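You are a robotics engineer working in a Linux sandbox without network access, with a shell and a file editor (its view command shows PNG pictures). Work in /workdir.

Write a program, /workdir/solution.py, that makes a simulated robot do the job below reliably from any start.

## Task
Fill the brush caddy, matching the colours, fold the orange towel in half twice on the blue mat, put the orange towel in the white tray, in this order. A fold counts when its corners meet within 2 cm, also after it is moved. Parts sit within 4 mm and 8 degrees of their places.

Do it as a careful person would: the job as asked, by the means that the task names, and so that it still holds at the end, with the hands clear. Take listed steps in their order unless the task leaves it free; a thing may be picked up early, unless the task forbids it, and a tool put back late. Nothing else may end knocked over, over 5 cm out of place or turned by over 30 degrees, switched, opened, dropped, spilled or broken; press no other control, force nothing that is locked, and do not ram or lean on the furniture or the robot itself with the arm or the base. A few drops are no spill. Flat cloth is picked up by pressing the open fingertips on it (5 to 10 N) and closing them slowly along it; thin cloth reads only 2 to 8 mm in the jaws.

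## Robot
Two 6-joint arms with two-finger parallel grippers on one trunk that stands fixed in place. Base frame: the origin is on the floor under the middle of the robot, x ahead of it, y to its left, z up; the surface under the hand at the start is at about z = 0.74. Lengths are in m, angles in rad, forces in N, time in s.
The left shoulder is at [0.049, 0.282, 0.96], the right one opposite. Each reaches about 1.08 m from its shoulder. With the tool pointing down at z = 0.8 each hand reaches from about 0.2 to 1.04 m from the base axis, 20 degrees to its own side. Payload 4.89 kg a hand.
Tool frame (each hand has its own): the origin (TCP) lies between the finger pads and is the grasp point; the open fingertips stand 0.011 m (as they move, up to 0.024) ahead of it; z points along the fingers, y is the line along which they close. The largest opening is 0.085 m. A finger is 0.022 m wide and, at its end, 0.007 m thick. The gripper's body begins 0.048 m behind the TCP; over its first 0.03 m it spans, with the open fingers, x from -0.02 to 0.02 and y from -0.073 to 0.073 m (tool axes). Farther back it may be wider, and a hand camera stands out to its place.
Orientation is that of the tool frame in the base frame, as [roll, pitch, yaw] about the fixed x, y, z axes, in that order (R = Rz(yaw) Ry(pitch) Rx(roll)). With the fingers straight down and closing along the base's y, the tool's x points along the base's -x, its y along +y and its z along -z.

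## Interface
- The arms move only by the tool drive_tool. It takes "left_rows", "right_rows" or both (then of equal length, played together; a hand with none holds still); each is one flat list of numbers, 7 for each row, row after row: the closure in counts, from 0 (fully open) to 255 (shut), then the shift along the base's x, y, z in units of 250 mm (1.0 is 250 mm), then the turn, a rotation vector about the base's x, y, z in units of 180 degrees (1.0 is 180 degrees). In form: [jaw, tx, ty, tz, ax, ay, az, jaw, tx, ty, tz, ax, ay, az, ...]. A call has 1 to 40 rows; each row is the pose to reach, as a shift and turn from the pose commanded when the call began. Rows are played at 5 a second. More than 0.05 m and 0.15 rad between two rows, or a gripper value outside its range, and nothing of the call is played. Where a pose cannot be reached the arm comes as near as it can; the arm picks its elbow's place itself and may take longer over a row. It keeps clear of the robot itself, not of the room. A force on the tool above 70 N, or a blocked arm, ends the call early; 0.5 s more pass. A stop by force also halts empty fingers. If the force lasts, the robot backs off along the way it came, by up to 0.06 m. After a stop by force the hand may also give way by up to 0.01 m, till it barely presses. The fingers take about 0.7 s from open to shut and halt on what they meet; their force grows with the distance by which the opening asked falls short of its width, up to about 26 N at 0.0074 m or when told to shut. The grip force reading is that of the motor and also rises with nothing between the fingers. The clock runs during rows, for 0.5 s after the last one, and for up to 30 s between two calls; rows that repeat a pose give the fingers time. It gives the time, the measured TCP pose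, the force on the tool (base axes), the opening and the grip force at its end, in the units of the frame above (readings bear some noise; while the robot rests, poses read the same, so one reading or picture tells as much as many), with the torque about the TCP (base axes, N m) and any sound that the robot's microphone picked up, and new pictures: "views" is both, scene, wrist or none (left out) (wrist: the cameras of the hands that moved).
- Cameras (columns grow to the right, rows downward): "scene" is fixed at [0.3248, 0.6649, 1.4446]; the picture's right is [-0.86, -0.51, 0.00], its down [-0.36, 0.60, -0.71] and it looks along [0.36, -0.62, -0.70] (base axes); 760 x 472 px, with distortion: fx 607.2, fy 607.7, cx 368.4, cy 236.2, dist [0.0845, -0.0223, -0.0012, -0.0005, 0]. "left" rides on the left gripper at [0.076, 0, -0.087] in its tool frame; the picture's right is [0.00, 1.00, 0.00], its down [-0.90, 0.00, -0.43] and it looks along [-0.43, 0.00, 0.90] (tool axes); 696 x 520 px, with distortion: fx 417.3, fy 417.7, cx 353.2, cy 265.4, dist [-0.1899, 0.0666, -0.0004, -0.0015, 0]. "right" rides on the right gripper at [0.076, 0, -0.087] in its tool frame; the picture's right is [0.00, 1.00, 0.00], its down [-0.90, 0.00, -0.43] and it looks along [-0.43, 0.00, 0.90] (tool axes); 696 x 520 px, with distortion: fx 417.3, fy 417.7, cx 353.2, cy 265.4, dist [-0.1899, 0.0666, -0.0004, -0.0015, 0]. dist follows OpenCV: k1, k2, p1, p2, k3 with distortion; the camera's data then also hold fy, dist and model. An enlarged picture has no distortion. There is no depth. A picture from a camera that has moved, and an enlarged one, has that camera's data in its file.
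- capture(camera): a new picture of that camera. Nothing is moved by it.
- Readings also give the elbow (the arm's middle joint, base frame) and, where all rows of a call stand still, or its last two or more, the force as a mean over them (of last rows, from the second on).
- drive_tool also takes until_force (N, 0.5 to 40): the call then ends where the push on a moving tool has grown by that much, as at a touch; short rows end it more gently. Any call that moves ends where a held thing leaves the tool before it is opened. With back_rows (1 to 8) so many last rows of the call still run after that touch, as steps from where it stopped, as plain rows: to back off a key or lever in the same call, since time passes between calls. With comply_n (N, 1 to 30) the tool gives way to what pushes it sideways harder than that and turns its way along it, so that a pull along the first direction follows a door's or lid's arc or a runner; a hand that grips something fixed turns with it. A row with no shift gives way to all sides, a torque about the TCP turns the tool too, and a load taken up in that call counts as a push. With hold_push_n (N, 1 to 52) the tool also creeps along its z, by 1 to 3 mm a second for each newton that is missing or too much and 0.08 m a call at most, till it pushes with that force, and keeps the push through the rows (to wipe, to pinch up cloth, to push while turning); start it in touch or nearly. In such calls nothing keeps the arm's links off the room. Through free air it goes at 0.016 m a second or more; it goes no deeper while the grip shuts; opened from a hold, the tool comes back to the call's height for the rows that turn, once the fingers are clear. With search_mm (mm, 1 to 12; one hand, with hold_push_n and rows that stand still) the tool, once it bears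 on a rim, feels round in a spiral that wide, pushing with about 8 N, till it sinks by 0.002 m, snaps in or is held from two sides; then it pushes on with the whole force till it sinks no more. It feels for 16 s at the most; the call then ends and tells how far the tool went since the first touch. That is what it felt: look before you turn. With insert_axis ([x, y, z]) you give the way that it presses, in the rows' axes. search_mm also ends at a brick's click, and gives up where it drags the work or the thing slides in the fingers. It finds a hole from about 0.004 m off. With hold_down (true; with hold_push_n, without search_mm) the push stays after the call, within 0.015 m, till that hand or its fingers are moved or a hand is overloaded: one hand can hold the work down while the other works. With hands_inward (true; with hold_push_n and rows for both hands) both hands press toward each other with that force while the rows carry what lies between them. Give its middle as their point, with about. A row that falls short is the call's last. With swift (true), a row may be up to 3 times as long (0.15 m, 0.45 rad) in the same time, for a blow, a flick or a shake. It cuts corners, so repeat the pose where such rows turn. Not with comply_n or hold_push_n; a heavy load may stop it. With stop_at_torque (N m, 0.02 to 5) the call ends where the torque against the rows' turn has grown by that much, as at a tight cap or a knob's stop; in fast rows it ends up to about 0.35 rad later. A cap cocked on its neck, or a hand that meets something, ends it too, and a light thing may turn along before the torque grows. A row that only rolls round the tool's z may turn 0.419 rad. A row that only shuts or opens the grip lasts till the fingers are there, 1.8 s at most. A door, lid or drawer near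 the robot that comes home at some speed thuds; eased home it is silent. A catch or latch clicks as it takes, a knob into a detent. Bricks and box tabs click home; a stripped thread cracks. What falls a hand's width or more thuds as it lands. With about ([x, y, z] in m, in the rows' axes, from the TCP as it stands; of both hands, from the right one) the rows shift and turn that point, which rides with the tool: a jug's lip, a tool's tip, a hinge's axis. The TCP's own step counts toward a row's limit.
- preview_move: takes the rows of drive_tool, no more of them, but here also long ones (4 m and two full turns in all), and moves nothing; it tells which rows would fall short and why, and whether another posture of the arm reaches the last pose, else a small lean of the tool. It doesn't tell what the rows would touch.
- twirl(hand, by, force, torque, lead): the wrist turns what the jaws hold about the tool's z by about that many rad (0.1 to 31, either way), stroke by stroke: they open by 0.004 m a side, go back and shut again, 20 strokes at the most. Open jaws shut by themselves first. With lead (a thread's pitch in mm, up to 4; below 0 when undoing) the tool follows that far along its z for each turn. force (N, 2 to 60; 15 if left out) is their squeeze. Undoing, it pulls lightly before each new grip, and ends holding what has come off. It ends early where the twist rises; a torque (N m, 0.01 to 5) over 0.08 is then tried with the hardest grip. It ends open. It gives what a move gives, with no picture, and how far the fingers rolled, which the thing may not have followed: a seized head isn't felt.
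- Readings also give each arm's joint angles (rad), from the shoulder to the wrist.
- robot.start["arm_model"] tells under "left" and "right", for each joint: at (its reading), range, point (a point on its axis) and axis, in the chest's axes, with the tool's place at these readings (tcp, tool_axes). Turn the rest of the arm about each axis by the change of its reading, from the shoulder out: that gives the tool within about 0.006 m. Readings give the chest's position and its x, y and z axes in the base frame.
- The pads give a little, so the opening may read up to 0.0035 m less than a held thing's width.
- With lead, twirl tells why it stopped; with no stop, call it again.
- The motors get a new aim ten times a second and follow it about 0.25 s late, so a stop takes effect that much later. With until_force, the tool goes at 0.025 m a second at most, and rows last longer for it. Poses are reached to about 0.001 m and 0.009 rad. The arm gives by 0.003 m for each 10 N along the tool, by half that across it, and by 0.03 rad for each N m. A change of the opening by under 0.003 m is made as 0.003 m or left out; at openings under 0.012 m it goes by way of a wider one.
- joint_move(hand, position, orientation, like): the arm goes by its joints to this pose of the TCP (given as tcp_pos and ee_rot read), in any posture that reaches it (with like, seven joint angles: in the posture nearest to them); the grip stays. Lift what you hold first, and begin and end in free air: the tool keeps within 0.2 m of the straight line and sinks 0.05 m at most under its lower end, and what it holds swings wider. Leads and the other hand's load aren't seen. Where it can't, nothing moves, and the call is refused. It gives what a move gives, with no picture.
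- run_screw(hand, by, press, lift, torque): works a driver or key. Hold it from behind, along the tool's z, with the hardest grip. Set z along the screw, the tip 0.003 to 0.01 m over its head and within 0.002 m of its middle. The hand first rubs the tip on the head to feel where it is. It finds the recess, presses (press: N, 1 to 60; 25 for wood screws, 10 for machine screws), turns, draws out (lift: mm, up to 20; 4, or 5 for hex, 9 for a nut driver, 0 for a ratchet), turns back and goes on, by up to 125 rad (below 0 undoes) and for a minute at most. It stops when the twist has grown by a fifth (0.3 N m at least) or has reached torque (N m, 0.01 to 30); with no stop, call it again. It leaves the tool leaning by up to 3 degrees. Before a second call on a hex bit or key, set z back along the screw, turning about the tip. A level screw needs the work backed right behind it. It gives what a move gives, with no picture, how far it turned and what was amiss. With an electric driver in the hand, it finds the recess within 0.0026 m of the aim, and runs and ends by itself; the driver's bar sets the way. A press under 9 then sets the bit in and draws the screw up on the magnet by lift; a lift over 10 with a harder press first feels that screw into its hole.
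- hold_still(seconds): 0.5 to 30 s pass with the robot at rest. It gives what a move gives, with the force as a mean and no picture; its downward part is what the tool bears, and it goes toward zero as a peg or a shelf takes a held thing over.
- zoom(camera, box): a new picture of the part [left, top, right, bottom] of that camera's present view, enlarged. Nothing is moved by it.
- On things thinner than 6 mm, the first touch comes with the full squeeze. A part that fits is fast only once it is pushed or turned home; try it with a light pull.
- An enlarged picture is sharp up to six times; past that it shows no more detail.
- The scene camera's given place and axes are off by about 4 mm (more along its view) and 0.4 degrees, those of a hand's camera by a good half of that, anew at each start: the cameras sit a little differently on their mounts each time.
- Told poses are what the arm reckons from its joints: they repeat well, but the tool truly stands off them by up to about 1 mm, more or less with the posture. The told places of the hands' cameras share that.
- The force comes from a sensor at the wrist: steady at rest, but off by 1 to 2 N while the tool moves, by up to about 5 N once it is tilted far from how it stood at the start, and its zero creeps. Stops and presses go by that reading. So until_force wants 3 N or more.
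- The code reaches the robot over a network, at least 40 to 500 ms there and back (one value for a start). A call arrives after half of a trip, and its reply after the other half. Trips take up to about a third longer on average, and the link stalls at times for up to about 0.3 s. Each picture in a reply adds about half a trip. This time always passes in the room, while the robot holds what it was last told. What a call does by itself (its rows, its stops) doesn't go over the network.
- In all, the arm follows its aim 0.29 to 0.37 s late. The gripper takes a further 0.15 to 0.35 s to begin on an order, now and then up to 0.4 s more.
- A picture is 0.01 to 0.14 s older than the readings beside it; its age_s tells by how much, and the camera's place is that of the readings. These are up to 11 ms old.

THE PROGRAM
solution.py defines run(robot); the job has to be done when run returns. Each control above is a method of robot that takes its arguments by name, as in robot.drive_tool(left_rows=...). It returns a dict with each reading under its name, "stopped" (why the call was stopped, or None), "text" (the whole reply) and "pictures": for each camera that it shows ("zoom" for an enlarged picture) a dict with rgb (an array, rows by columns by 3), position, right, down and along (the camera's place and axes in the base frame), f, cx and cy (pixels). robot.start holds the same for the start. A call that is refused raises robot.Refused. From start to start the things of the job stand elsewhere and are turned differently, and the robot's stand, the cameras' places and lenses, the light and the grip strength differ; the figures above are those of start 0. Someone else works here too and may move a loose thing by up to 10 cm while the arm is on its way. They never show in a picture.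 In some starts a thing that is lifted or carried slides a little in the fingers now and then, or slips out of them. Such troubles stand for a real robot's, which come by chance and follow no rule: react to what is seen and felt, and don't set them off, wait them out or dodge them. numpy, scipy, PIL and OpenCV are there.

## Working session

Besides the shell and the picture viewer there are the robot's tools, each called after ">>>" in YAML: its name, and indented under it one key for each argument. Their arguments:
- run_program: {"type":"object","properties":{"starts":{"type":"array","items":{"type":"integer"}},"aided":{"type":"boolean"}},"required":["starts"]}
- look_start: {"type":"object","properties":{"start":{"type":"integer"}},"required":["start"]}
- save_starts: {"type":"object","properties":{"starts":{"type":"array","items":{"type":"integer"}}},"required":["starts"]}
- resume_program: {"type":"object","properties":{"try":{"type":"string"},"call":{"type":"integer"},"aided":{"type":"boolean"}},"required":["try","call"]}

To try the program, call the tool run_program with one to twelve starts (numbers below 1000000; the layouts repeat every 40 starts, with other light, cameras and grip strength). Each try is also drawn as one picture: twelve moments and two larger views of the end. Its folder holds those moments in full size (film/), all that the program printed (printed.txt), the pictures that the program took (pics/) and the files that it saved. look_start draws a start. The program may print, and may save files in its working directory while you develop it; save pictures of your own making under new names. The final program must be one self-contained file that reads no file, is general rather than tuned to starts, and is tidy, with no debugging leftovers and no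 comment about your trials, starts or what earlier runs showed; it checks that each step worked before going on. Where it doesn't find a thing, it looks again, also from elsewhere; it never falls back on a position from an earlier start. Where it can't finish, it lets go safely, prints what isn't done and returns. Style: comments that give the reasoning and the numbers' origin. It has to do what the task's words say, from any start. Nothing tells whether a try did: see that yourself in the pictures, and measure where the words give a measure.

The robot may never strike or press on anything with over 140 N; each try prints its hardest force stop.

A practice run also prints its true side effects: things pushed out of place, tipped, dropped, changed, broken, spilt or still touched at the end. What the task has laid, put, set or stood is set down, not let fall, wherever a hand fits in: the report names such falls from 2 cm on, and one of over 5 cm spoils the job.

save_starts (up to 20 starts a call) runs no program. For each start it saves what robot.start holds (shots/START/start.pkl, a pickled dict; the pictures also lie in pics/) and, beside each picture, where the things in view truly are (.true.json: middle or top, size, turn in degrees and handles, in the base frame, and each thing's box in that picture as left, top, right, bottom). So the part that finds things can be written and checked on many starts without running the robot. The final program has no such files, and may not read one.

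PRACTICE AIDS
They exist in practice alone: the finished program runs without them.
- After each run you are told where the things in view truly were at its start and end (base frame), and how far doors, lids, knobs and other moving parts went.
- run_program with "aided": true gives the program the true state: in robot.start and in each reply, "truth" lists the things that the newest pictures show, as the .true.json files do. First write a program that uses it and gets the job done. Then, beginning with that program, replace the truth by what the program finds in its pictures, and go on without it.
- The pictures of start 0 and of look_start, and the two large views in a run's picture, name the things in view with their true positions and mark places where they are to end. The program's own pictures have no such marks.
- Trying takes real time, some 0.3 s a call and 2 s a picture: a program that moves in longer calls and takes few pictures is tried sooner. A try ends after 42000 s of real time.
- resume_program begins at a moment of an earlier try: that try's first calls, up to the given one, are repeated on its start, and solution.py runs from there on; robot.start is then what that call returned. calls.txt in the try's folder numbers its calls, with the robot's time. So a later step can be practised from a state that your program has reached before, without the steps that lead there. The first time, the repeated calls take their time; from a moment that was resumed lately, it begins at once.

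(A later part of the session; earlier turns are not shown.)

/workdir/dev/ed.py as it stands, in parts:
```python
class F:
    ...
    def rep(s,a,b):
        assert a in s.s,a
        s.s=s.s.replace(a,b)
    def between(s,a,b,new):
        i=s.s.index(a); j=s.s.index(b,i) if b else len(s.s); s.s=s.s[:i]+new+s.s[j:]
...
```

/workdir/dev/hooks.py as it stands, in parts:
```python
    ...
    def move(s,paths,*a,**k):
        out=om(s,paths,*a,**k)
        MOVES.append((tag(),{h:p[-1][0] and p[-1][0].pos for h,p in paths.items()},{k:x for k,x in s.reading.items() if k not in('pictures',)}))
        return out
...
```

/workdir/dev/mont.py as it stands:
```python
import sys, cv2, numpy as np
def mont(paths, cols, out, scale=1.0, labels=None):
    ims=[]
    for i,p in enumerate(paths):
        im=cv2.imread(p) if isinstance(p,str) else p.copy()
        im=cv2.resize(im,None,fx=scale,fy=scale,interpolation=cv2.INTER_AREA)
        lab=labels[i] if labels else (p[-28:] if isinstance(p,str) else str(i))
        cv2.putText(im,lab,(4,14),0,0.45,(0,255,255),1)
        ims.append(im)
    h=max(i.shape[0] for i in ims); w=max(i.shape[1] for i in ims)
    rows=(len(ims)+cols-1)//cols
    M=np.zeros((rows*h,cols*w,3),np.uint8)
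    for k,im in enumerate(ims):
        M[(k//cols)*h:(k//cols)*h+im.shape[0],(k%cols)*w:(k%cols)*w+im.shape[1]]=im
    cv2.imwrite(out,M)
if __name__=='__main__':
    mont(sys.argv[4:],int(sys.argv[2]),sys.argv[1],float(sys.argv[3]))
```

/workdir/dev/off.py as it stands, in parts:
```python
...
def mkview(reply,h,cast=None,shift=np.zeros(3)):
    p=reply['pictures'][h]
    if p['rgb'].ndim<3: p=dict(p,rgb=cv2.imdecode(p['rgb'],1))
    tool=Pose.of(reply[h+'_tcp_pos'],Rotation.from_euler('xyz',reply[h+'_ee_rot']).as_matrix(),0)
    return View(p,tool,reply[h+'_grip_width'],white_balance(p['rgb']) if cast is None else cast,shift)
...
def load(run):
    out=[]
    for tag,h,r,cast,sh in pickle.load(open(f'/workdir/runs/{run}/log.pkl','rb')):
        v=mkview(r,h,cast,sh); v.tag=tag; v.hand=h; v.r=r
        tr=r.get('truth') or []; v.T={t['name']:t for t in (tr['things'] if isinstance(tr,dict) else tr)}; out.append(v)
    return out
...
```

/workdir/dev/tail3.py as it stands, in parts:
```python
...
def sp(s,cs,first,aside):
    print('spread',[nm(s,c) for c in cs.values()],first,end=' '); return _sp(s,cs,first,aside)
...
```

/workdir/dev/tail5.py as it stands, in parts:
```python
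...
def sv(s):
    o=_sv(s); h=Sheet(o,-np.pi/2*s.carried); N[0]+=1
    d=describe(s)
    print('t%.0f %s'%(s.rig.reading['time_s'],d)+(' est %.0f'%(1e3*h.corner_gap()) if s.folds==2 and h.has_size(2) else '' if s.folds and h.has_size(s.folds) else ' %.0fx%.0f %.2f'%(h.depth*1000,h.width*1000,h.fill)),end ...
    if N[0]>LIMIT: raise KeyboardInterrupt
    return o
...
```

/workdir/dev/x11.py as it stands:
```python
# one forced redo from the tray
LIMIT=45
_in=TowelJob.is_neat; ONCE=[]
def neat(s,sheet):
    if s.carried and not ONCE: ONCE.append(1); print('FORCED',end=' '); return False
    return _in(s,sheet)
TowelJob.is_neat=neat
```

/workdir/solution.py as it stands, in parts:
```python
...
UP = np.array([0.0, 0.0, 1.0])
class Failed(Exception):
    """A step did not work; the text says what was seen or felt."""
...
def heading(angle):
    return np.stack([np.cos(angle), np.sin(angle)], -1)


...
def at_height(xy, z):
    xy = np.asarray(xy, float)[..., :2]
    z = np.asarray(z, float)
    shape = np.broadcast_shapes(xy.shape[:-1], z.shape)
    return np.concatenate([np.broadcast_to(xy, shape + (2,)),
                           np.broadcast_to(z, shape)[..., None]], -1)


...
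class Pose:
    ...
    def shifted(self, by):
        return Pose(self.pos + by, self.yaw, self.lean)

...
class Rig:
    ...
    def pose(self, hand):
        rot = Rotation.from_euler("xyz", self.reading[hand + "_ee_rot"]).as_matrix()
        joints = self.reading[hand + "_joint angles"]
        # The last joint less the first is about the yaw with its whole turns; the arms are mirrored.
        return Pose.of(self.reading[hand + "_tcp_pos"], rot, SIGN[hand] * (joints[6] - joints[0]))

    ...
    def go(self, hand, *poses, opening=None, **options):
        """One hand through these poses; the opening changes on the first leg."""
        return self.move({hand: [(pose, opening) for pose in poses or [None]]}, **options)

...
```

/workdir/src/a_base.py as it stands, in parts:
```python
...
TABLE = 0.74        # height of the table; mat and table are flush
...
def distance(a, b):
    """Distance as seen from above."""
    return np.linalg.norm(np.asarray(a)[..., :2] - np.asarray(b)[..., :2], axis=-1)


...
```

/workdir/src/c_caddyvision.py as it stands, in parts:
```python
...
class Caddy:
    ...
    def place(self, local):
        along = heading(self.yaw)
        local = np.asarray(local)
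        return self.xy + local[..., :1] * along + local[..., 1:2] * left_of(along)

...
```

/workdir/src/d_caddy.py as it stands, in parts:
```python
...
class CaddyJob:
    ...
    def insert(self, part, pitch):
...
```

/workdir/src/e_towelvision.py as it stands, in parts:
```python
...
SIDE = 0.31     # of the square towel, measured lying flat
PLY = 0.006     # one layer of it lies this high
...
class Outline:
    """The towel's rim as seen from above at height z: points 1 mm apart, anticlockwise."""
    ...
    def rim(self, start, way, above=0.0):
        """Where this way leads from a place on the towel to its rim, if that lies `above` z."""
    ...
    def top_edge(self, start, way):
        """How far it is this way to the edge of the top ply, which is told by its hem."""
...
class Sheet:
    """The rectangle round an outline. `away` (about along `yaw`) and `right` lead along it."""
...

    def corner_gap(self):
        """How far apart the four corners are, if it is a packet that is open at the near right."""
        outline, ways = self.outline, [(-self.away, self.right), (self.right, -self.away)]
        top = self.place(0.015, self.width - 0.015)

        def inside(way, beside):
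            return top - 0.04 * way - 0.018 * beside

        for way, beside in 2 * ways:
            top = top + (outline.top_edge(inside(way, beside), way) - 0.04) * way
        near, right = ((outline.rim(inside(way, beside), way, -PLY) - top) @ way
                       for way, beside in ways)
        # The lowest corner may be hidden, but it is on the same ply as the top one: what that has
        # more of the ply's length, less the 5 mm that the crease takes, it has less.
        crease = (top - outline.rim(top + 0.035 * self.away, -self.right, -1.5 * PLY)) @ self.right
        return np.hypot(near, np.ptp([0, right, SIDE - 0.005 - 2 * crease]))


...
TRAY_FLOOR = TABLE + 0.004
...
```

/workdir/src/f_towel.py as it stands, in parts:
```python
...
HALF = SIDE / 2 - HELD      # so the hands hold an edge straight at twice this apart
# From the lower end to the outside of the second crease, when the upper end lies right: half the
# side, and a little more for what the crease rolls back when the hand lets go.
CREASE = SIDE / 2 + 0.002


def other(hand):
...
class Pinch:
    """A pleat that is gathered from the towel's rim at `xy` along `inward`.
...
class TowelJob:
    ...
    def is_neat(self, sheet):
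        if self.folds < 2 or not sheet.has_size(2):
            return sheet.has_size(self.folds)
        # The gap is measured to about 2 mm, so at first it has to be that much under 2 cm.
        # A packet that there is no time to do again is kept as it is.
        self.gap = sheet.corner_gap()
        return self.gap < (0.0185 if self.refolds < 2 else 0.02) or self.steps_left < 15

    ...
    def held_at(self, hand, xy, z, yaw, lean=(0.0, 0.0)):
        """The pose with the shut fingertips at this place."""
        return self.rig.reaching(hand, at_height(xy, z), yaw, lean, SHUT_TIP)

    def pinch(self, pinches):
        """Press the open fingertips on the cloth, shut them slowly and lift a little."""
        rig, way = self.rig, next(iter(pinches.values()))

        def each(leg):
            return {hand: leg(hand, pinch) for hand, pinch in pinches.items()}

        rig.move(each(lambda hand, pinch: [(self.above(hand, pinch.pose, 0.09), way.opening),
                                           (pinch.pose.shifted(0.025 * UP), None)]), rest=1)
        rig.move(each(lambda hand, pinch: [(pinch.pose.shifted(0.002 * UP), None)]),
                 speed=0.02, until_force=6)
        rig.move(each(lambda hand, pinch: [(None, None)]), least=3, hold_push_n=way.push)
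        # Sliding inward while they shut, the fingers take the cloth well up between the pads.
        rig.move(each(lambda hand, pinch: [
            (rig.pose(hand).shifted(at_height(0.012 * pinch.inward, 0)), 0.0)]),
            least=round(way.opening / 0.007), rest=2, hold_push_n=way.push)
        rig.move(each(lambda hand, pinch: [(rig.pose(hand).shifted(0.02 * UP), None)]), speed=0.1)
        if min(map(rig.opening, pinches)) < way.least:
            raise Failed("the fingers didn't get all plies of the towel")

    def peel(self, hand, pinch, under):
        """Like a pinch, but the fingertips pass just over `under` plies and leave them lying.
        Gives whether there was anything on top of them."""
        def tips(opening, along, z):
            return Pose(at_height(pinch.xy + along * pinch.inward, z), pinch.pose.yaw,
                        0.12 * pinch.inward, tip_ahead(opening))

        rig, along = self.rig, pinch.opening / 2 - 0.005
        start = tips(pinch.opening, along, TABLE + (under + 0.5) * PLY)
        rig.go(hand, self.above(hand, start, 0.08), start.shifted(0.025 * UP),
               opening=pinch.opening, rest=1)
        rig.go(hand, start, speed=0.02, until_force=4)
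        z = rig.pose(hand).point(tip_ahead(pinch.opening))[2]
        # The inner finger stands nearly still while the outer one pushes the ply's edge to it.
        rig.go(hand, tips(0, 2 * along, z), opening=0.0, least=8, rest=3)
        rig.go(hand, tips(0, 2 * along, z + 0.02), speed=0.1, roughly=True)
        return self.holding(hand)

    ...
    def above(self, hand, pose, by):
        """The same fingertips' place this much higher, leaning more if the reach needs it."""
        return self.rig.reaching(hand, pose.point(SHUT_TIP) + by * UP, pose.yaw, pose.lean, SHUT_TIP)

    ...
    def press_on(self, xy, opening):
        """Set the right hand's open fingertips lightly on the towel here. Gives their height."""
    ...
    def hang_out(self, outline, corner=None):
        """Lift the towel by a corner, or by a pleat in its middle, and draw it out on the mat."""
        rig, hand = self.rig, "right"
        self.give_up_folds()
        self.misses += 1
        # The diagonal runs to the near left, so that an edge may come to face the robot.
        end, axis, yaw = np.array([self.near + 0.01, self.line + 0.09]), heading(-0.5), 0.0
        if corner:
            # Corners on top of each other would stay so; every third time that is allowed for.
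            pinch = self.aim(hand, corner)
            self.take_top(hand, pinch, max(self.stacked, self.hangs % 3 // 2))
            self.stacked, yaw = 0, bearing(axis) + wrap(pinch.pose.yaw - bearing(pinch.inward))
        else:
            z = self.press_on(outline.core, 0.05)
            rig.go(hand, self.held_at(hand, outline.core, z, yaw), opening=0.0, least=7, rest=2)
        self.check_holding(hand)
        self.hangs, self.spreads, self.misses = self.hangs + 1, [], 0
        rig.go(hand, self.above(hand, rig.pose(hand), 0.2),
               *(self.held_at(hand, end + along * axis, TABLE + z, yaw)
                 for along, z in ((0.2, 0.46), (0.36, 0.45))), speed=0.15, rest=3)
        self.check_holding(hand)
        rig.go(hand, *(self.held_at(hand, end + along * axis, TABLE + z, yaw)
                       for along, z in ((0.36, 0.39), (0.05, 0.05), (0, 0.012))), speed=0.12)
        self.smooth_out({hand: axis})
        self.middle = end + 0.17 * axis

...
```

```bash
cd /workdir && cat > dev/s41.py <<'E'
# per carry: stack order by z is unknown in the print, so order via moves truth
import re,glob,sys,pickle,numpy as np
np.set_printoptions(precision=1,suppress=True,linewidth=200)
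for pat in sys.argv[1:]:
  R=[]
  for run in sorted(glob.glob('runs/'+pat+'*')):
    t=open(run+'/printed.txt').read()
    parts=t.split('|')
    f1=None;prev=None;sp=None
    for p in parts:
        s=re.findall(r'spread (\S+) (\S+) (far)?',p)
        if s: sp=s[-1]
        m=re.findall(r'f1 \((\S+),(\S+)\)\((\S+),(\S+)\)',p)
        if m: f1=np.array(m[0],float); prev=None
        n=re.findall(r'f2 ((?:\(-?\d+,-?\d+\)){4}) max (\d+)(?: est (\d+))?',p)
        if n:
            b=np.array(re.findall(r'-?\d+',n[0][0]),float).reshape(4,2)
            if prev is not None and sp[:2]==('1','2'):
                a=prev[0]
                row=[*f1,*(a[:3,1]-a[3,1]),*(a[:3,0]-a[3,0]),float(prev[1]),float(prev[2] or 0),*(b[:3,1]-b[3,1]),*(b[:3,0]-b[3,0]),float(n[0][1]),float(n[0][2] or 0)]
                R.append(row); r=np.array(row).astype(int)
                print(run[5:].ljust(13),r[:4],'mat y',r[4:7],'x',r[7:10],r[10:12],'tray y',r[12:15],'x',r[15:18],r[18:])
            prev=(b,n[0][1],n[0][2])
  R=np.array(R); print(R.mean(0)); print(R.std(0))
E
python3 dev/s41.py 058 067 068
```

```text
058_start111  [ 3 -9 -1  5] mat y [15 -5  6] x [-1  4 -1] [21  0] tray y [  7 -15  -5] x [-4  3 -2] [23  0]
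058_start83   [  0 -10   2   3] mat y [12  1  2] x [3 7 2] [12  0] tray y [ 7 -6 -5] x [-1  3 -1] [14  0]
058_start84   [ -1 -12   0   5] mat y [15  0  5] x [-2  0  0] [15  0] tray y [ 6 -9 -4] x [-9 -5 -2] [16  0]
058_start85   [ -4 -11  -2   4] mat y [11 -4  4] x [ 0  0 -3] [15  0] tray y [  5 -11  -3] x [-2 -5 -4] [16  0]
058_start91   [  1 -16   3  -2] mat y [-27 -35  -2] x [1 1 2] [36  0] tray y [-28 -37  -2] x [1 1 2] [37  0]
058_start91   [  1 -16   3  -2] mat y [-28 -37  -2] x [1 1 2] [37  0] tray y [-55 -68 -34] x [-2 -2  8] [68  0]
058_start92   [ -2 -13   2   1] mat y [ 4 -8  1] x [4 4 1] [12  0] tray y [ -5 -18 -10] x [3 1 1] [18  0]
058_start96   [ -4 -10   1   3] mat y [13 -3  2] x [6 3 1] [16  0] tray y [  0 -15  -7] x [4 1 0] [15  0]
058_start98   [ -1 -15  -1   2] mat y [ 8 -6  1] x [-2 -2 -1] [14  0] tray y [  5 -10 -10] x [-2 -3 -1] [15  0]
[ -0.8 -12.4   0.8   2.1   2.6 -10.8   1.9   1.1   2.    0.3  19.8   0.   -6.4 -21.   -8.9  -1.3  -0.7   0.1  24.7   0. ]
[ 2.2  2.5  1.7  2.5 16.4 13.7  2.6  2.6  2.6  1.6  9.3  0.  20.1 18.7  9.3  3.7  3.   3.2 16.8  0. ]
067_start123  [ -3 -14   2  -2] mat y [ 3 -7 -3] x [7 5 2] [10 12] tray y [ -3 -15 -11] x [4 2 0] [15 12]
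067_start139  [  1 -10  -3   4] mat y [14 -2  3] x [ 4  7 -4] [16 17] tray y [ 7 -9 -3] x [-1  7 -3] [17 15]
067_start141  [ -1 -17   0   0] mat y [ 9 -5  0] x [3 2 0] [14 16] tray y [ -1 -15 -11] x [2 1 2] [15 14]
[ -1.  -13.7  -0.3   0.7   8.7  -4.7   0.    4.7   4.7  -0.7  13.3  15.    1.  -13.   -8.3   1.7   3.3  -0.3  15.7  13.7]
[1.6 2.9 2.1 2.5 4.5 2.1 2.4 1.7 2.1 2.5 2.5 2.2 4.3 2.8 3.8 2.1 2.6 2.1 0.9 1.2]
068_start122  [  1 -15   3   1] mat y [ 5 -5  0] x [2 3 2] [10 10] tray y [ 2 -9 -7] x [0 4 0] [12 10]
068_start125  [ -3 -14  -1  -1] mat y [  1 -10  -2] x [ 1  0 -2] [10 13] tray y [ -6 -15 -10] x [ 1  1 -1] [15 14]
068_start127  [ -5 -13  -1  -1] mat y [ -1 -13  -1] x [ 3  3 -1] [13 13] tray y [ -7 -21  -6] x [6 5 1] [22 12]
068_start142  [  3 -17   6  -4] mat y [ -2 -12  -5] x [-1  4  8] [13 14] tray y [-10 -19  -9] x [-15  -9   1] [21 15]
068_start158  [ -4 -19   3  -6] mat y [-11 -19  -6] x [6 3 3] [18 17] tray y [-10 -20 -10] x [8 3 3] [20 16]
068_start171  [ -3 -18   0  -3] mat y [  0 -10  -3] x [3 2 0] [10 13] tray y [ -6 -18 -11] x [5 4 2] [18 14]
[ -1.8 -16.    1.7  -2.3  -1.3 -11.5  -2.8   2.3   2.5   1.7  12.3  13.3  -6.2 -17.   -8.8   0.8   1.3   1.   18.   13.5]
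[2.9 2.2 2.6 2.3 4.9 4.2 2.1 2.1 1.3 3.3 2.9 2.1 4.  4.  1.8 7.6 4.8 1.3 3.5 2. ]
```

```bash
cd /workdir && cat dev/off.py; ls runs/058_start83 runs/067_start123; ls -d runs/06* | tr '\n' ' '
```

```text
import sys,glob,pickle,json,time
sys.path.insert(0,'/workdir/dev')
from geo import truth,start
from mont import mont
import os
for f in sorted(glob.glob('/workdir/src/*.py')): exec(compile(open(f).read(),f,'exec'))
np.set_printoptions(precision=4,suppress=True,linewidth=200)
def mkview(reply,h,cast=None,shift=np.zeros(3)):
    p=reply['pictures'][h]
    if p['rgb'].ndim<3: p=dict(p,rgb=cv2.imdecode(p['rgb'],1))
    tool=Pose.of(reply[h+'_tcp_pos'],Rotation.from_euler('xyz',reply[h+'_ee_rot']).as_matrix(),0)
    return View(p,tool,reply[h+'_grip_width'],white_balance(p['rgb']) if cast is None else cast,shift)
def bgr(v,g=1.): return (np.clip(v.rgb[...,::-1]/255,0,1)**g*255).astype(np.uint8).copy()
def calview(reply,h,cast=None):
    v=mkview(reply,h,cast); sh,sure=camera_shift(v); v=mkview(reply,h,cast,sh); v.sh=sh; v.sure=sure; return v
def tname(p): return p.name.replace('brush','dauber brush')
def load(run):
    out=[]
    for tag,h,r,cast,sh in pickle.load(open(f'/workdir/runs/{run}/log.pkl','rb')):
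        v=mkview(r,h,cast,sh); v.tag=tag; v.hand=h; v.r=r
        tr=r.get('truth') or []; v.T={t['name']:t for t in (tr['things'] if isinstance(tr,dict) else tr)}; out.append(v)
    return out
def shade(v,g=.8):
    im=bgr(v,g); im[v.free<.5]=im[v.free<.5]//2+np.array([40,0,40],np.uint8); return im
def top(v,c,half,res,z=TABLE+.005,g=.8):
    G=Grid(np.array(c),half,res); uv=v.project(at_height(G.xy,z)).astype('f4')
    return cv2.remap(bgr(v,g),uv[...,0],uv[...,1],cv2.INTER_CUBIC),G
def gpx(G,xy): return tuple(map(int,((np.array(xy[:2])-G.xy[0,0])/G.step)[::-1].round()))
def annot(v,c=None,half=.18,res=.001,cands=True):
    T=v.T.get('orange towel'); c=T['centre'] if c is None else c
    im,G=top(v,c,half,res)
    if T:
        for i,p in enumerate(T['own_corners']):
            p=np.array(p); q=v.origin+(p-v.origin)*(v.origin[2]-.745)/(v.origin[2]-p[2])
            cv2.putText(im,str(i),gpx(G,q),0,.5,(255,255,255)); cv2.circle(im,gpx(G,q),2,(255,255,255),-1)
    if cands:
        try:
            for k in Outline(v,np.array(c[:2])).corners():
                for l,n in zip(k.legs,k.lengths): cv2.line(im,gpx(G,k.xy),gpx(G,k.xy+l*n),(0,255,0) if k.score>.2 else (0,0,255),1)
                cv2.putText(im,'%.2f'%k.score,gpx(G,k.xy-unit(k.legs[0]+k.legs[1])*.02+[0,-.012]),0,.4,(0,255,255))
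        except Failed: pass
    return im
def moves(run): return pickle.load(open(f'/workdir/runs/{run}/moves.pkl','rb'))
runs/058_start83:
calls.txt
film.png
moves.pkl
printed.txt
solution.py

runs/067_start123:
calls.txt
film.png
moves.pkl
printed.txt
solution.py
runs/060_start96 runs/061_start96 runs/062_start96 runs/063_start96 runs/064_start96 runs/065_start96 runs/066_start96 runs/067_start120 runs/067_start123 runs/067_start131 runs/067_start136 runs/067_start138 runs/067_start139 runs/067_start141 runs/067_start151 runs/068_start122 runs/068_start125 runs/068_start127 runs/068_start142 runs/068_start158 runs/068_start171 
```

```bash
cd /workdir && ls -la runs/068_start122 runs/067_start120 | head -40; find . -name log.pkl | head; df -h . | tail -1; cat runs/068_start125/printed.txt | head -c 2500
```

```text
runs/067_start120:
total 2744
drwxr-xr-x   2 agent agent    4096 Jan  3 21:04 .
drwxr-xr-x 143 agent agent    4096 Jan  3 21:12 ..
-rw-r--r--   1 agent agent    8528 Jan  1  1970 calls.txt
-rw-r--r--   1 agent agent 1292022 Jan  1  1970 film.png
-rw-r--r--   1 agent agent 1379811 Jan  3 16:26 moves.pkl
-rw-r--r--   1 agent agent     942 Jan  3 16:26 printed.txt
-rw-r--r--   1 agent agent  108761 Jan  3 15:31 solution.py

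runs/068_start122:
total 15820
drwxr-xr-x   4 agent agent     4096 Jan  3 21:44 .
drwxr-xr-x 143 agent agent     4096 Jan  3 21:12 ..
-rw-r--r--   1 agent agent     8160 Jan  1  1970 calls.txt
drwxr-xr-x   2 agent agent     4096 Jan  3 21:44 film
-rw-r--r--   1 agent agent  1342787 Jan  1  1970 film.png
-rw-r--r--   1 agent agent 13385254 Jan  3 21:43 log.pkl
-rw-r--r--   1 agent agent  1322242 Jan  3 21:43 moves.pkl
drwxr-xr-x   2 agent agent    12288 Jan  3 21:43 pics
-rw-r--r--   1 agent agent      915 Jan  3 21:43 printed.txt
-rw-r--r--   1 agent agent   109739 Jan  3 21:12 solution.py
./runs/030_start18/log.pkl
./runs/057_start58/log.pkl
./runs/018_start18/log.pkl
./runs/027_start0/log.pkl
./runs/024_start11/log.pkl
./runs/068_start122/log.pkl
./runs/018_start3/log.pkl
./runs/035_start11/log.pkl
./runs/022_start5/log.pkl
./runs/048_start53/log.pkl
/dev/vda        252G  3.1G   79G   4% /
t255 open 0.34 234x163 0.86 | spread 1 2  t310 open 0.99 319x320 0.95 | t346 f1 (-3,-14)(-1,-1) | t392 f2 (1,4)(0,-7)(-2,1)(0,3) max 10 est 13 | t427 f2 (1,2)(1,-7)(-1,-2)(0,8) max 15 est 14 | FORCED The folds are not neat; opening the towel again
t431 open 0.27 174x165 0.94 | hang None the towel is not in the right hand; looking again
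t460 open 0.28 174x167 0.94 | hang None the towel is not in the right hand; looking again
t483 open 0.27 175x167 0.94 | hang None the towel is not in the right hand; looking again
t506 open 0.27 175x168 0.94 | hang None the towel is not in the right hand; looking again
t529 open 0.26 175x168 0.94 | hang None the towel is not in the right hand; looking again
t552 open 0.28 175x168 0.93 | hang None the towel is not in the right hand; looking again
t575 open 0.27 175x168 0.93 | hang None the towel is not in the right hand; looking again
t599 open 0.28 176x168 0.93 | hang None the towel is not in the right hand; looking again
t622 open 0.27 175x168 0.93 | hang None the towel is not in the right hand; looking again
t644 open 0.28 176x168 0.93 | hang None the towel is not in the right hand; looking again
t666 open 0.27 176x168 0.93 | hang None the towel is not in the right hand; looking again
t688 open 0.27 175x168 0.93 | hang None the towel is not in the right hand; looking again
t712 open 0.27 176x168 0.93 | hang None the towel is not in the right hand; looking again
t736 open 0.27 175x168 0.93 | hang None the towel is not in the right hand; looking again
t759 open 0.27 176x168 0.93 | hang None the towel is not in the right hand; looking again
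t783 open 0.27 176x168 0.93 | hang None the towel is not in the right hand; looking again
t805 open 0.27 176x168 0.93 | hang None the towel is not in the right hand; looking again
t828 open 0.27 176x168 0.93 | hang None the towel is not in the right hand; looking again
t857 open 0.27 176x168 0.93 | hang None the towel is not in the right hand; looking again
t885 open 0.27 176x168 0.93 | hang None the towel is not in the right hand; looking again
t908 open 0.27 176x168 0.93 | hang None the towel is not in the right hand; looking again
t930 open 0.27 176x168 0.93 | hang None the towel is not in the right hand; looking again
t952 open 0.27 176x168 0.93 | hang None the towel is not in the right hand; looking again
t977 open 0.27 175x168 0.93 | hang None the towel is not in the right hand; looking again
t999 open 0.27 175x168 0.93 | hang None the towel is not in the right hand; looking again
t1
```

```bash
cd /workdir && find . -name log.pkl | sort | tr '\n' ' '; cat > dev/s42.py <<'E'
# in-tray / on-mat packets: parts of the gap estimate against truth
import sys; sys.path.insert(0,'/workdir/dev')
exec(open('/workdir/dev/off.py').read())
np.set_printoptions(precision=0,suppress=True,linewidth=200)
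def parts(self):
    outline, ways = self.outline, [(-self.away, self.right), (self.right, -self.away)]
    top = self.place(0.015, self.width - 0.015)
    def inside(way, beside): return top - 0.04 * way - 0.018 * beside
    for way, beside in 2 * ways: top = top + (outline.top_edge(inside(way, beside), way) - 0.04) * way
    near, right = ((outline.rim(inside(way, beside), way, -PLY) - top) @ way for way, beside in ways)
    crease = (top - outline.rim(top + 0.035 * self.away, -self.right, -1.5 * PLY)) @ self.right
    return top,near,right,SIDE-.005-2*crease
for pat in sys.argv[1:]:
  for run in sorted(glob.glob('runs/'+pat+'*')):
    if not os.path.exists(run+'/log.pkl'): continue
    L=pickle.load(open(run+'/log.pkl','rb')); last=None
    for i,(tag,h,r,cast,sh) in enumerate(L):
        if 'survey' not in tag or (i+1<len(L) and 'survey' in L[i+1][0] and L[i+1][2]['time_s']-r['time_s']<6): continue
        T={t['name']:t for t in r['truth']['things']} if isinstance(r['truth'],dict) else {t['name']:t for t in r['truth']}
        if 'orange towel' not in T: continue
        oc=np.array(T['orange towel']['own_corners']); g=distance(oc[:,None],oc[None]).max()
        if g>.04: continue
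        c=np.array(T['orange towel']['centre'][:2]); carried='white tray' in T and distance(np.array(T['white tray'].get('centre') or T['white tray']['top']),c)<.05
        if last is not None and distance(c,last)<.002: continue
        last=c
        v=mkview(r,h,cast,sh); o=Outline(v,c,(TRAY_FLOOR if carried else TABLE)+4*PLY-.001); s=Sheet(o,-np.pi/2*carried)
        try: top,near,right,low=parts(s)
        except Failed: continue
        oc=oc[np.argsort(-oc[:,2])]; d=oc[:,:2]-oc[0,:2]
        print(run[5:].ljust(13),'TRAY' if carried else 'mat ','toperr',1e3*np.array([(top-oc[0,:2])@-s.away,(top-oc[0,:2])@s.right]),'near %3.0f'%(1e3*near),1e3*d[1:]@-s.away,'right %3.0f low %3.0f'%(1e3*right,1e3*low),1e3*d[1:]@s.right,'gap %.0f est %.0f'%(1e3*g,1e3*s.corner_gap()),'z',1e3*(oc[:,2]-TABLE))
E
python3 dev/s42.py 04 05 06
```

```text
./runs/018_start11/log.pkl ./runs/018_start18/log.pkl ./runs/018_start22/log.pkl ./runs/018_start3/log.pkl ./runs/018_start38/log.pkl ./runs/021_start11/log.pkl ./runs/021_start16/log.pkl ./runs/021_start3/log.pkl ./runs/022_start11/log.pkl ./runs/022_start16/log.pkl ./runs/022_start18/log.pkl ./runs/022_start5/log.pkl ./runs/024_start0/log.pkl ./runs/024_start11/log.pkl ./runs/024_start18/log.pkl ./runs/024_start21/log.pkl ./runs/025_start0/log.pkl ./runs/026_start11/log.pkl ./runs/027_start0/log.pkl ./runs/028_start11/log.pkl ./runs/029_start0/log.pkl ./runs/030_start18/log.pkl ./runs/031_start0/log.pkl ./runs/032_start0/log.pkl ./runs/033_start0/log.pkl ./runs/034_start0/log.pkl ./runs/034_start11/log.pkl ./runs/034_start18/log.pkl ./runs/034_start21/log.pkl ./runs/035_start11/log.pkl ./runs/036_start11/log.pkl ./runs/036_start18/log.pkl ./runs/036_start21/log.pkl ./runs/036_start31/log.pkl ./runs/036_start7/log.pkl ./runs/037_start16/log.pkl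 ./runs/037_start21/log.pkl ./runs/037_start3/log.pkl ./runs/037_start38/log.pkl ./runs/037_start4/log.pkl ./runs/037_start5/log.pkl ./runs/038_start7/log.pkl ./runs/039_start7/log.pkl ./runs/041_start7/log.pkl ./runs/042_start7/log.pkl ./runs/043_start7/log.pkl ./runs/044_start7/log.pkl ./runs/047_start44/log.pkl ./runs/048_start53/log.pkl ./runs/049_start44/log.pkl ./runs/050_start53/log.pkl ./runs/051_start44/log.pkl ./runs/052_start53/log.pkl ./runs/053_start58/log.pkl ./runs/054_start53/log.pkl ./runs/055_start44/log.pkl ./runs/056_start53/log.pkl ./runs/057_start58/log.pkl ./runs/059_start96/log.pkl ./runs/064_start96/log.pkl ./runs/068_start122/log.pkl ./runs/068_start125/log.pkl ./runs/068_start127/log.pkl ./runs/068_start142/log.pkl ./runs/068_start158/log.pkl ./runs/068_start171/log.pkl 041_start7    mat  toperr [1. 0.] near   1 [2. 2. 3.] right  15 low   5 [13.  3.  1.] gap 13 est 16 z [26. 10.  8.  3.]
041_start7    mat  toperr [1. 1.] near   2 [2. 2. 8.] right  14 low   2 [16.  7. -2.] gap 18 est 14 z [26. 10.  6.  5.]
041_start7    mat  toperr [-0.  1.] near   8 [-2.  5. 13.] right  16 low   5 [18. 10. -2.] gap 25 est 18 z [25. 11.  6.  3.]
042_start7    mat  toperr [1. 0.] near   1 [2. 2. 3.] right  15 low   5 [13.  3.  1.] gap 13 est 15 z [26. 10.  8.  3.]
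042_start7    mat  toperr [1. 0.] near   2 [ 2. -1.  2.] right  13 low   1 [15.  7. -1.] gap 16 est 14 z [26. 10.  6.  3.]
042_start7    mat  toperr [-1.  1.] near   3 [ 1. -2.  2.] right  15 low   0 [16.  8. -3.] gap 19 est 15 z [25. 10.  6.  3.]
043_start7    mat  toperr [1. 0.] near   1 [2. 2. 3.] right  15 low   5 [13.  3.  1.] gap 13 est 15 z [26. 10.  8.  3.]
043_start7    mat  toperr [-0.  1.] near   1 [-2. -3.  1.] right  13 low  -0 [15.  6. -5.] gap 20 est 14 z [26.  8.  6.  4.]
043_start7    mat  toperr [-0.  1.] near   1 [-3. -7.  2.] right  12 low  -6 [15.  6. -9.] gap 25 est 18 z [26.  8.  5.  4.]
044_start7    mat  toperr [1. 0.] near   1 [2. 2. 3.] right  15 low   4 [13.  3.  1.] gap 13 est 15 z [26. 10.  8.  3.]
044_start7    mat  toperr [1. 1.] near   1 [-2. -3.  2.] right  13 low   1 [15.  7. -2.] gap 17 est 13 z [25.  9.  6.  4.]
044_start7    mat  toperr [2. 3.] near   1 [-1.  1.  9.] right  12 low  -3 [16. 10. -6.] gap 25 est 14 z [19.  8.  3.  3.]
047_start44   mat  toperr [2. 4.] near   1 [-5. -7. -6.] right  13 low   1 [14. -5.  1.] gap 20 est 13 z [19. 14.  8.  3.]
048_start53   mat  toperr [-1.  3.] near   0 [-6. -4. -4.] right  11 low   5 [13. -0.  4.] gap 14 est 11 z [22.  8.  8.  3.]
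049_start44   mat  toperr [3. 4.] near   1 [-7. -4. -3.] right  16 low  17 [17. 13. 20.] gap 20 est 17 z [21. 19.  8.  3.]
049_start44   TRAY toperr [-1.  0.] near  -0 [-7. -5. -7.] right  15 low  21 [16. 18. 12.] gap 18 est 21 z [27. 19. 12.  7.]
050_start53   mat  toperr [-1.  2.] near   1 [-2. -1. -1.] right  13 low  17 [12. 12. 16.] gap 16 est 17 z [23. 15.  9.  3.]
050_start53   TRAY toperr [-2. -1.] near   0 [-2.  0.  0.] right  12 low  12 [12. 11.  5.] gap 12 est 12 z [29. 17. 11.  7.]
051_start44   mat  toperr [4. 3.] near   1 [-4. -3. -2.] right  19 low  17 [20.  9. 16.] gap 20 est 19 z [28. 15.  9.  3.]
051_start44   TRAY toperr [-2.  2.] near  -0 [ -9. -11. -12.] right  14 low  15 [17. 11. 11.] gap 19 est 15 z [29. 17. 12.  7.]
052_start53   TRAY toperr [-2.  1.] near   1 [-11.  -8. -10.] right  11 low  13 [14.  4.  6.] gap 18 est 13 z [28. 14. 12.  7.]
053_start58   mat  toperr [-1.  3.] near   5 [1. 4. 5.] right  22 low  15 [22.  8. 11.] gap 22 est 23 z [22.  8.  8.  3.]
053_start58   TRAY toperr [-3.  3.] near   3 [ 3. -0.  4.] right  18 low   8 [ 6. 19.  2.] gap 19 est 18 z [31. 11. 10.  7.]
055_start44   mat  toperr [2. 3.] near   1 [-9. -5. -4.] right  13 low  10 [14.  4. 11.] gap 17 est 13 z [20. 18.  8.  3.]
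055_start44   TRAY toperr [-2.  6.] near   0 [-8. -5. -9.] right  11 low  13 [14. -0.  6.] gap 16 est 13 z [24. 19. 12.  9.]
056_start53   mat  toperr [-3.  3.] near   1 [-7. -0. -0.] right  13 low  10 [14.  3.  7.] gap 16 est 13 z [22.  9.  9.  3.]
056_start53   TRAY toperr [-4. -0.] near   0 [-9. -1. -4.] right  12 low   4 [14.  2. -1.] gap 16 est 12 z [27. 14. 12.  7.]
057_start58   mat  toperr [-0.  1.] near   3 [ 1. -1.  1.] right  14 low   5 [12.  2.  5.] gap 12 est 14 z [22.  8.  8.  3.]
057_start58   TRAY toperr [-2.  1.] near   2 [ 0. -2. -1.] right  12 low   5 [13.  1. -2.] gap 15 est 12 z [25. 13. 12.  7.]
059_start96   mat  toperr [-1.  1.] near   5 [4. 6. 7.] right  19 low  15 [16. 11. 13.] gap 16 est 19 z [25. 12.  9.  3.]
064_start96   mat  toperr [-1.  2.] near   5 [4. 6. 7.] right  18 low  15 [16. 11. 13.] gap 16 est 19 z [25. 12.  9.  3.]
068_start122  mat  toperr [ 2. -0.] near   1 [-1. -0.  2.] right  10 low   7 [10.  5.  5.] gap 10 est 10 z [23. 21.  9.  3.]
068_start122  TRAY toperr [-0.  1.] near  -0 [-4.  0.  0.] right  10 low   5 [11.  9.  2.] gap 12 est 10 z [27. 22. 11.  7.]
068_start122  mat  toperr [2. 0.] near   1 [-2.  1.  1.] right  11 low  -1 [11.  4.  2.] gap 11 est 12 z [21. 14.  9.  3.]
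068_start122  TRAY toperr [0. 3.] near   0 [-7. -4. -3.] right   7 low  -5 [ 9.  5. -6.] gap 16 est 11 z [23. 17. 13.  7.]
068_start125  mat  toperr [0. 0.] near   1 [1. 3. 1.] right  13 low   2 [10.  3.  1.] gap 10 est 13 z [26. 23.  8.  3.]
068_start125  TRAY toperr [-0.  0.] near   0 [-0.  2.  1.] right   9 low  -4 [ 9.  4. -6.] gap 15 est 13 z [30. 15. 10.  7.]
068_start125  TRAY toperr [-0. -0.] near   1 [0. 2. 1.] right   9 low  -7 [ 9.  4. -6.] gap 15 est 15 z [30. 15. 10.  7.]
068_start125  TRAY toperr [-1. -0.] near   1 [0. 1. 1.] right   9 low  -5 [ 9.  4. -6.] gap 15 est 14 z [30. 15. 10.  7.]
068_start125  TRAY toperr [-1. -0.] near   1 [0. 1. 1.] right  10 low  -5 [ 9.  4. -6.] gap 15 est 15 z [31. 15. 10.  7.]
068_start125  TRAY toperr [-1.  0.] near   1 [-1.  1.  1.] right   9 low  -7 [ 9.  4. -6.] gap 15 est 16 z [31. 15. 10.  7.]
068_start125  TRAY toperr [-1. -0.] near   1 [-1.  1.  1.] right   9 low  -7 [ 9.  4. -6.] gap 15 est 16 z [31. 15. 10.  7.]
068_start125  TRAY toperr [-1.  0.] near   2 [1. 2. 2.] right  11 low  -5 [11.  6. -4.] gap 15 est 16 z [30. 15. 10.  7.]
068_start125  TRAY toperr [-2.  1.] near   2 [-0.  1.  1.] right  10 low  -4 [11.  6. -4.] gap 15 est 14 z [31. 15. 10.  7.]
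068_start125  TRAY toperr [-2.  0.] near   2 [-0.  1.  1.] right  11 low  -5 [10.  6. -4.] gap 14 est 15 z [31. 15. 10.  7.]
068_start125  TRAY toperr [-1.  0.] near   2 [-0.  1.  2.] right  10 low  -4 [11.  6. -4.] gap 15 est 14 z [31. 15. 10.  7.]
068_start125  TRAY toperr [-2.  1.] near   2 [-0.  1.  1.] right  11 low  -4 [11.  7. -3.] gap 14 est 15 z [31. 15. 10.  7.]
068_start125  TRAY toperr [-0. -1.] near   2 [1. 2. 2.] right  11 low  -4 [10.  5. -5.] gap 15 est 15 z [30. 15. 10.  7.]
068_start125  TRAY toperr [-1.  0.] near   2 [-0.  1.  1.] right  10 low  -4 [11.  6. -4.] gap 15 est 15 z [30. 15. 10.  7.]
068_start125  TRAY toperr [-1.  0.] near   2 [-0.  1.  2.] right  10 low  -4 [11.  6. -4.] gap 15 est 15 z [30. 15. 10.  7.]
068_start125  TRAY toperr [-1. -0.] near   2 [-0.  1.  2.] right  11 low  -3 [10.  6. -4.] gap 14 est 14 z [30. 15. 10.  7.]
068_start125  TRAY toperr [-1.  0.] near   2 [-0.  1.  2.] right  10 low  -5 [11.  6. -4.] gap 15 est 15 z [30. 15. 10.  7.]
068_start127  mat  toperr [2. 1.] near   3 [0. 4. 3.] right  13 low  -0 [12. -0. -1.] gap 13 est 13 z [24. 23.  8.  3.]
068_start127  TRAY toperr [-1.  3.] near   6 [2. 5. 6.] right  11 low   1 [14. -1. -7.] gap 22 est 12 z [27. 18. 11.  7.]
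068_start127  TRAY toperr [-1.  3.] near   7 [2. 6. 7.] right  11 low  -0 [13. -2. -8.] gap 22 est 13 z [27. 18. 11.  7.]
068_start127  TRAY toperr [-1.  2.] near   6 [2. 5. 5.] right  11 low  -1 [13. -2. -8.] gap 22 est 13 z [27. 18. 11.  7.]
068_start127  TRAY toperr [-1.  3.] near   6 [1. 5. 5.] right  11 low  -1 [13. -2. -9.] gap 22 est 13 z [26. 18. 11.  7.]
068_start127  mat  toperr [4. 2.] near   1 [ 2. -1.  4.] right  13 low   2 [13.  3.  1.] gap 13 est 14 z [27. 24.  9.  4.]
068_start127  TRAY toperr [0. 1.] near   2 [-0. -3. -4.] right   9 low  -2 [12. -4. -7.] gap 19 est 12 z [27. 18. 12.  7.]
068_start142  mat  toperr [ 3. -1.] near   1 [-4. -9. -1.] right  11 low  -3 [11.  4. -2.] gap 13 est 14 z [25. 19.  7.  6.]
068_start142  TRAY toperr [0. 2.] near  -0 [ -6. -16. -14.] right   6 low  -9 [  9.  -2. -11.] gap 21 est 15 z [21. 16. 10.  7.]
068_start142  mat  toperr [3. 1.] near   1 [-3. -5. -0.] right  12 low  -2 [13.  2. -2.] gap 15 est 14 z [19. 16.  7.  3.]
068_start142  mat  toperr [2. 1.] near   1 [-4. -5. -1.] right  11 low  -2 [13.  1. -2.] gap 15 est 13 z [19. 16.  7.  3.]
068_start142  TRAY toperr [2. 6.] near  -1 [-7. -5. -3.] right   8 low  -6 [15.  5. -8.] gap 23 est 14 z [20. 14.  8.  7.]
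068_start158  mat  toperr [0. 0.] near   5 [3. 3. 6.] right  11 low  -6 [  8.  -4. -10.] gap 18 est 18 z [25.  9.  5.  3.]
068_start158  TRAY toperr [-1. -0.] near   5 [6. 5. 7.] right  10 low  -6 [ 10.  -0. -10.] gap 20 est 16 z [31. 11.  9.  7.]
068_start158  mat  toperr [0. 1.] near   1 [-3. -3.  0.] right  10 low  -2 [12.  2. -2.] gap 14 est 12 z [30. 16.  7.  3.]
068_start158  TRAY toperr [-1.  1.] near   1 [-8. -9. -7.] right   5 low  -9 [  8.  -1. -13.] gap 21 est 15 z [32. 17.  8.  7.]
068_start171  mat  toperr [1. 1.] near   2 [1. 3. 3.] right  13 low   0 [10.  3. -0.] gap 10 est 13 z [27. 10.  8.  3.]
068_start171  TRAY toperr [0. 0.] near   3 [1. 3. 5.] right  11 low  -2 [12.  5. -6.] gap 18 est 13 z [31. 12.  9.  7.]
068_start171  TRAY toperr [1. 1.] near   3 [2. 3. 6.] right  11 low  -4 [13.  5. -5.] gap 18 est 15 z [32. 12.  9.  7.]
068_start171  TRAY toperr [1. 1.] near   3 [2. 4. 6.] right  12 low  -5 [13.  5. -6.] gap 19 est 17 z [32. 12.  9.  7.]
068_start171  TRAY toperr [0. 1.] near   4 [2. 4. 6.] right  11 low  -3 [12.  5. -6.] gap 18 est 15 z [32. 12.  9.  7.]
068_start171  TRAY toperr [-0.  0.] near   3 [1. 3. 6.] right  12 low  -3 [12.  5. -6.] gap 19 est 15 z [31. 13.  9.  7.]
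068_start171  TRAY toperr [0. 1.] near   3 [1. 3. 6.] right  12 low  -5 [13.  5. -5.] gap 19 est 17 z [31. 13.  9.  7.]
068_start171  TRAY toperr [1. 1.] near   3 [2. 4. 6.] right  12 low  -5 [13.  5. -5.] gap 18 est 17 z [31. 13.  9.  7.]
068_start171  TRAY toperr [0. 1.] near   4 [2. 4. 6.] right  12 low  -3 [13.  5. -5.] gap 18 est 16 z [31. 13.  9.  7.]
068_start171  TRAY toperr [1. 1.] near   4 [3. 4. 7.] right  13 low  -3 [14.  7. -4.] gap 19 est 16 z [31. 13.  9.  7.]
068_start171  TRAY toperr [-0.  1.] near   4 [2. 3. 6.] right  12 low  -3 [14.  7. -4.] gap 19 est 16 z [31. 13.  9.  7.]
068_start171  TRAY toperr [0. 0.] near   4 [1. 3. 6.] right  12 low  -4 [13.  6. -4.] gap 18 est 17 z [31. 13.  9.  7.]
068_start171  TRAY toperr [1. 1.] near   4 [2. 4. 7.] right  13 low  -3 [14.  7. -4.] gap 19 est 16 z [30. 13.  9.  7.]
068_start171  TRAY toperr [-0.  1.] near   5 [2. 4. 7.] right  13 low  -2 [14.  7. -3.] gap 18 est 16 z [31. 13.  9.  7.]
068_start171  TRAY toperr [1. 1.] near   4 [2. 4. 7.] right  13 low  -3 [15.  8. -3.] gap 19 est 16 z [32. 13.  9.  7.]
068_start171  TRAY toperr [-0.  1.] near   4 [2. 5. 7.] right  14 low  -1 [14.  7. -4.] gap 18 est 15 z [31. 13.  9.  7.]
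068_start171  TRAY toperr [-1.  1.] near   4 [1. 4. 6.] right  13 low  -1 [14.  7. -5.] gap 19 est 15 z [31. 13.  9.  7.]
```

```bash
cd /workdir && cp -r src src_bak5 && cat dev/ed.py && python3 - <<'E'
import sys; sys.path.insert(0,'dev'); from ed import F
with F('src/f_towel.py') as f:
    f.rep('''# From the lower end to the outside of the second crease, when the upper end lies right: half the
# side, and a little more for what the crease rolls back when the hand lets go.
CREASE = SIDE / 2 + 0.002
''','''# From the lower end to the outside of the second crease, when the upper end lies right: half the
# side, 2 mm for what the crease rolls back when the hand lets go, and half of the 7 mm by which
# the lowest ply falls behind the others when the packet is carried.
CREASE = SIDE / 2 + 0.0055
''')
    f.between('''    def pinch(self, pinches):''','''    def peel(self''','''    def pinch(self, pinches):
        """Come down on the rim by feel and gather a pleat there."""
        rig = self.rig
        rig.move({hand: [(self.above(hand, pinch.pose, 0.09), pinch.opening),
                         (pinch.pose.shifted(0.025 * UP), None)]
                  for hand, pinch in pinches.items()}, rest=1)
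        rig.move({hand: [(pinch.pose.shifted(0.002 * UP), None)]
                  for hand, pinch in pinches.items()}, speed=0.02, until_force=6)
        self.gather(pinches)

    def gather(self, pinches):
        """Press the open fingertips on the cloth, shut them slowly and lift a little."""
        rig, way = self.rig, next(iter(pinches.values()))
        rig.move({hand: [(None, None)] for hand in pinches}, least=3, hold_push_n=way.push)
        # Sliding inward while they shut, the fingers take the cloth well up between the pads.
        rig.move({hand: [(rig.pose(hand).shifted(at_height(0.012 * pinch.inward, 0)), 0.0)]
                  for hand, pinch in pinches.items()},
                 least=round(way.opening / 0.007), rest=2, hold_push_n=way.push)
        rig.move({hand: [(rig.pose(hand).shifted(0.02 * UP), None)] for hand in pinches}, speed=0.1)
        if min(map(rig.opening, pinches)) < way.least:
            raise Failed("the fingers didn't get all plies of the towel")

''')
    f.rep('''            z = self.press_on(outline.core, 0.05)
            rig.go(hand, self.held_at(hand, outline.core, z, yaw), opening=0.0, least=7, rest=2)
''','''            pinch = Pinch(outline.core, heading(np.pi / 2), yaw)
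            self.press_on(outline.core, pinch.opening)
            self.gather({hand: pinch})
''')
    f.rep('''        self.gap = sheet.corner_gap()
''','''        self.gap = sheet.corner_gap(self.carried)
''')
with F('src/e_towelvision.py') as f:
    f.rep('def corner_gap(self):','def corner_gap(self, carried):')
    f.rep('''        # more of the ply's length, less the 5 mm that the crease takes, it has less.
''','''        # more of the ply's length, it has less. The crease takes 5 mm of that length, and the
        # slack that a carried packet has takes 6 mm more.
''')
    f.rep('SIDE - 0.005 - 2 * crease]))','SIDE - 0.005 - 0.006 * carried - 2 * crease]))')
E
sed -i 's/h.corner_gap()/h.corner_gap(s.carried)/' dev/tail5.py
grep -n "def peel" -B3 -A3 src/f_towel.py | head -20; sed -n 284,300p src/f_towel.py
cat src/*.py dev/hooks.py dev/tail5.py dev/x11.py > solution.py; python3 -m py_compile solution.py; awk 'length>100' src/*.py | wc -l
```

```text
class F:
    def __init__(s,p): s.p=p; s.s=open(p).read()
    def rep(s,a,b):
        assert a in s.s,a
        s.s=s.s.replace(a,b)
    def between(s,a,b,new):
        i=s.s.index(a); j=s.s.index(b,i) if b else len(s.s); s.s=s.s[:i]+new+s.s[j:]
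    def __enter__(s): return s
    def __exit__(s,t,*a):
        if not t: open(s.p,'w').write(s.s)
257-        if min(map(rig.opening, pinches)) < way.least:
258-            raise Failed("the fingers didn't get all plies of the towel")
259-
260:    def peel(self, hand, pinch, under):
261-        """Like a pinch, but the fingertips pass just over `under` plies and leave them lying.
262-        Gives whether there was anything on top of them."""
263-        def tips(opening, along, z):
    def above(self, hand, pose, by):
        """The same fingertips' place this much higher, leaning more if the reach needs it."""
        return self.rig.reaching(hand, pose.point(SHUT_TIP) + by * UP, pose.yaw, pose.lean, SHUT_TIP)

    def rise(self, *hands):
        """Straight up, to above everything on the table."""
        poses = {hand: self.rig.pose(hand) for hand in hands}
        self.rig.move({hand: [(self.above(hand, pose, max(0.9 - pose.pos[2], 0)), None)]
                       for hand, pose in poses.items()}, roughly=True)

    def both(self, ahead, z, half, yaws, left=0.0):
        """A leg for each hand: fingertips `ahead` of the near side, `half` to either side.
        A hand leans away from the caddy or the tray if it would come close."""
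        leg = {}
        for hand in HANDS:
            for lean in np.arange(0, 0.45, 0.1):
                leg[hand] = self.held_at(hand, [self.near + ahead, self.line + left + SIGN[hand] * half],
29
```

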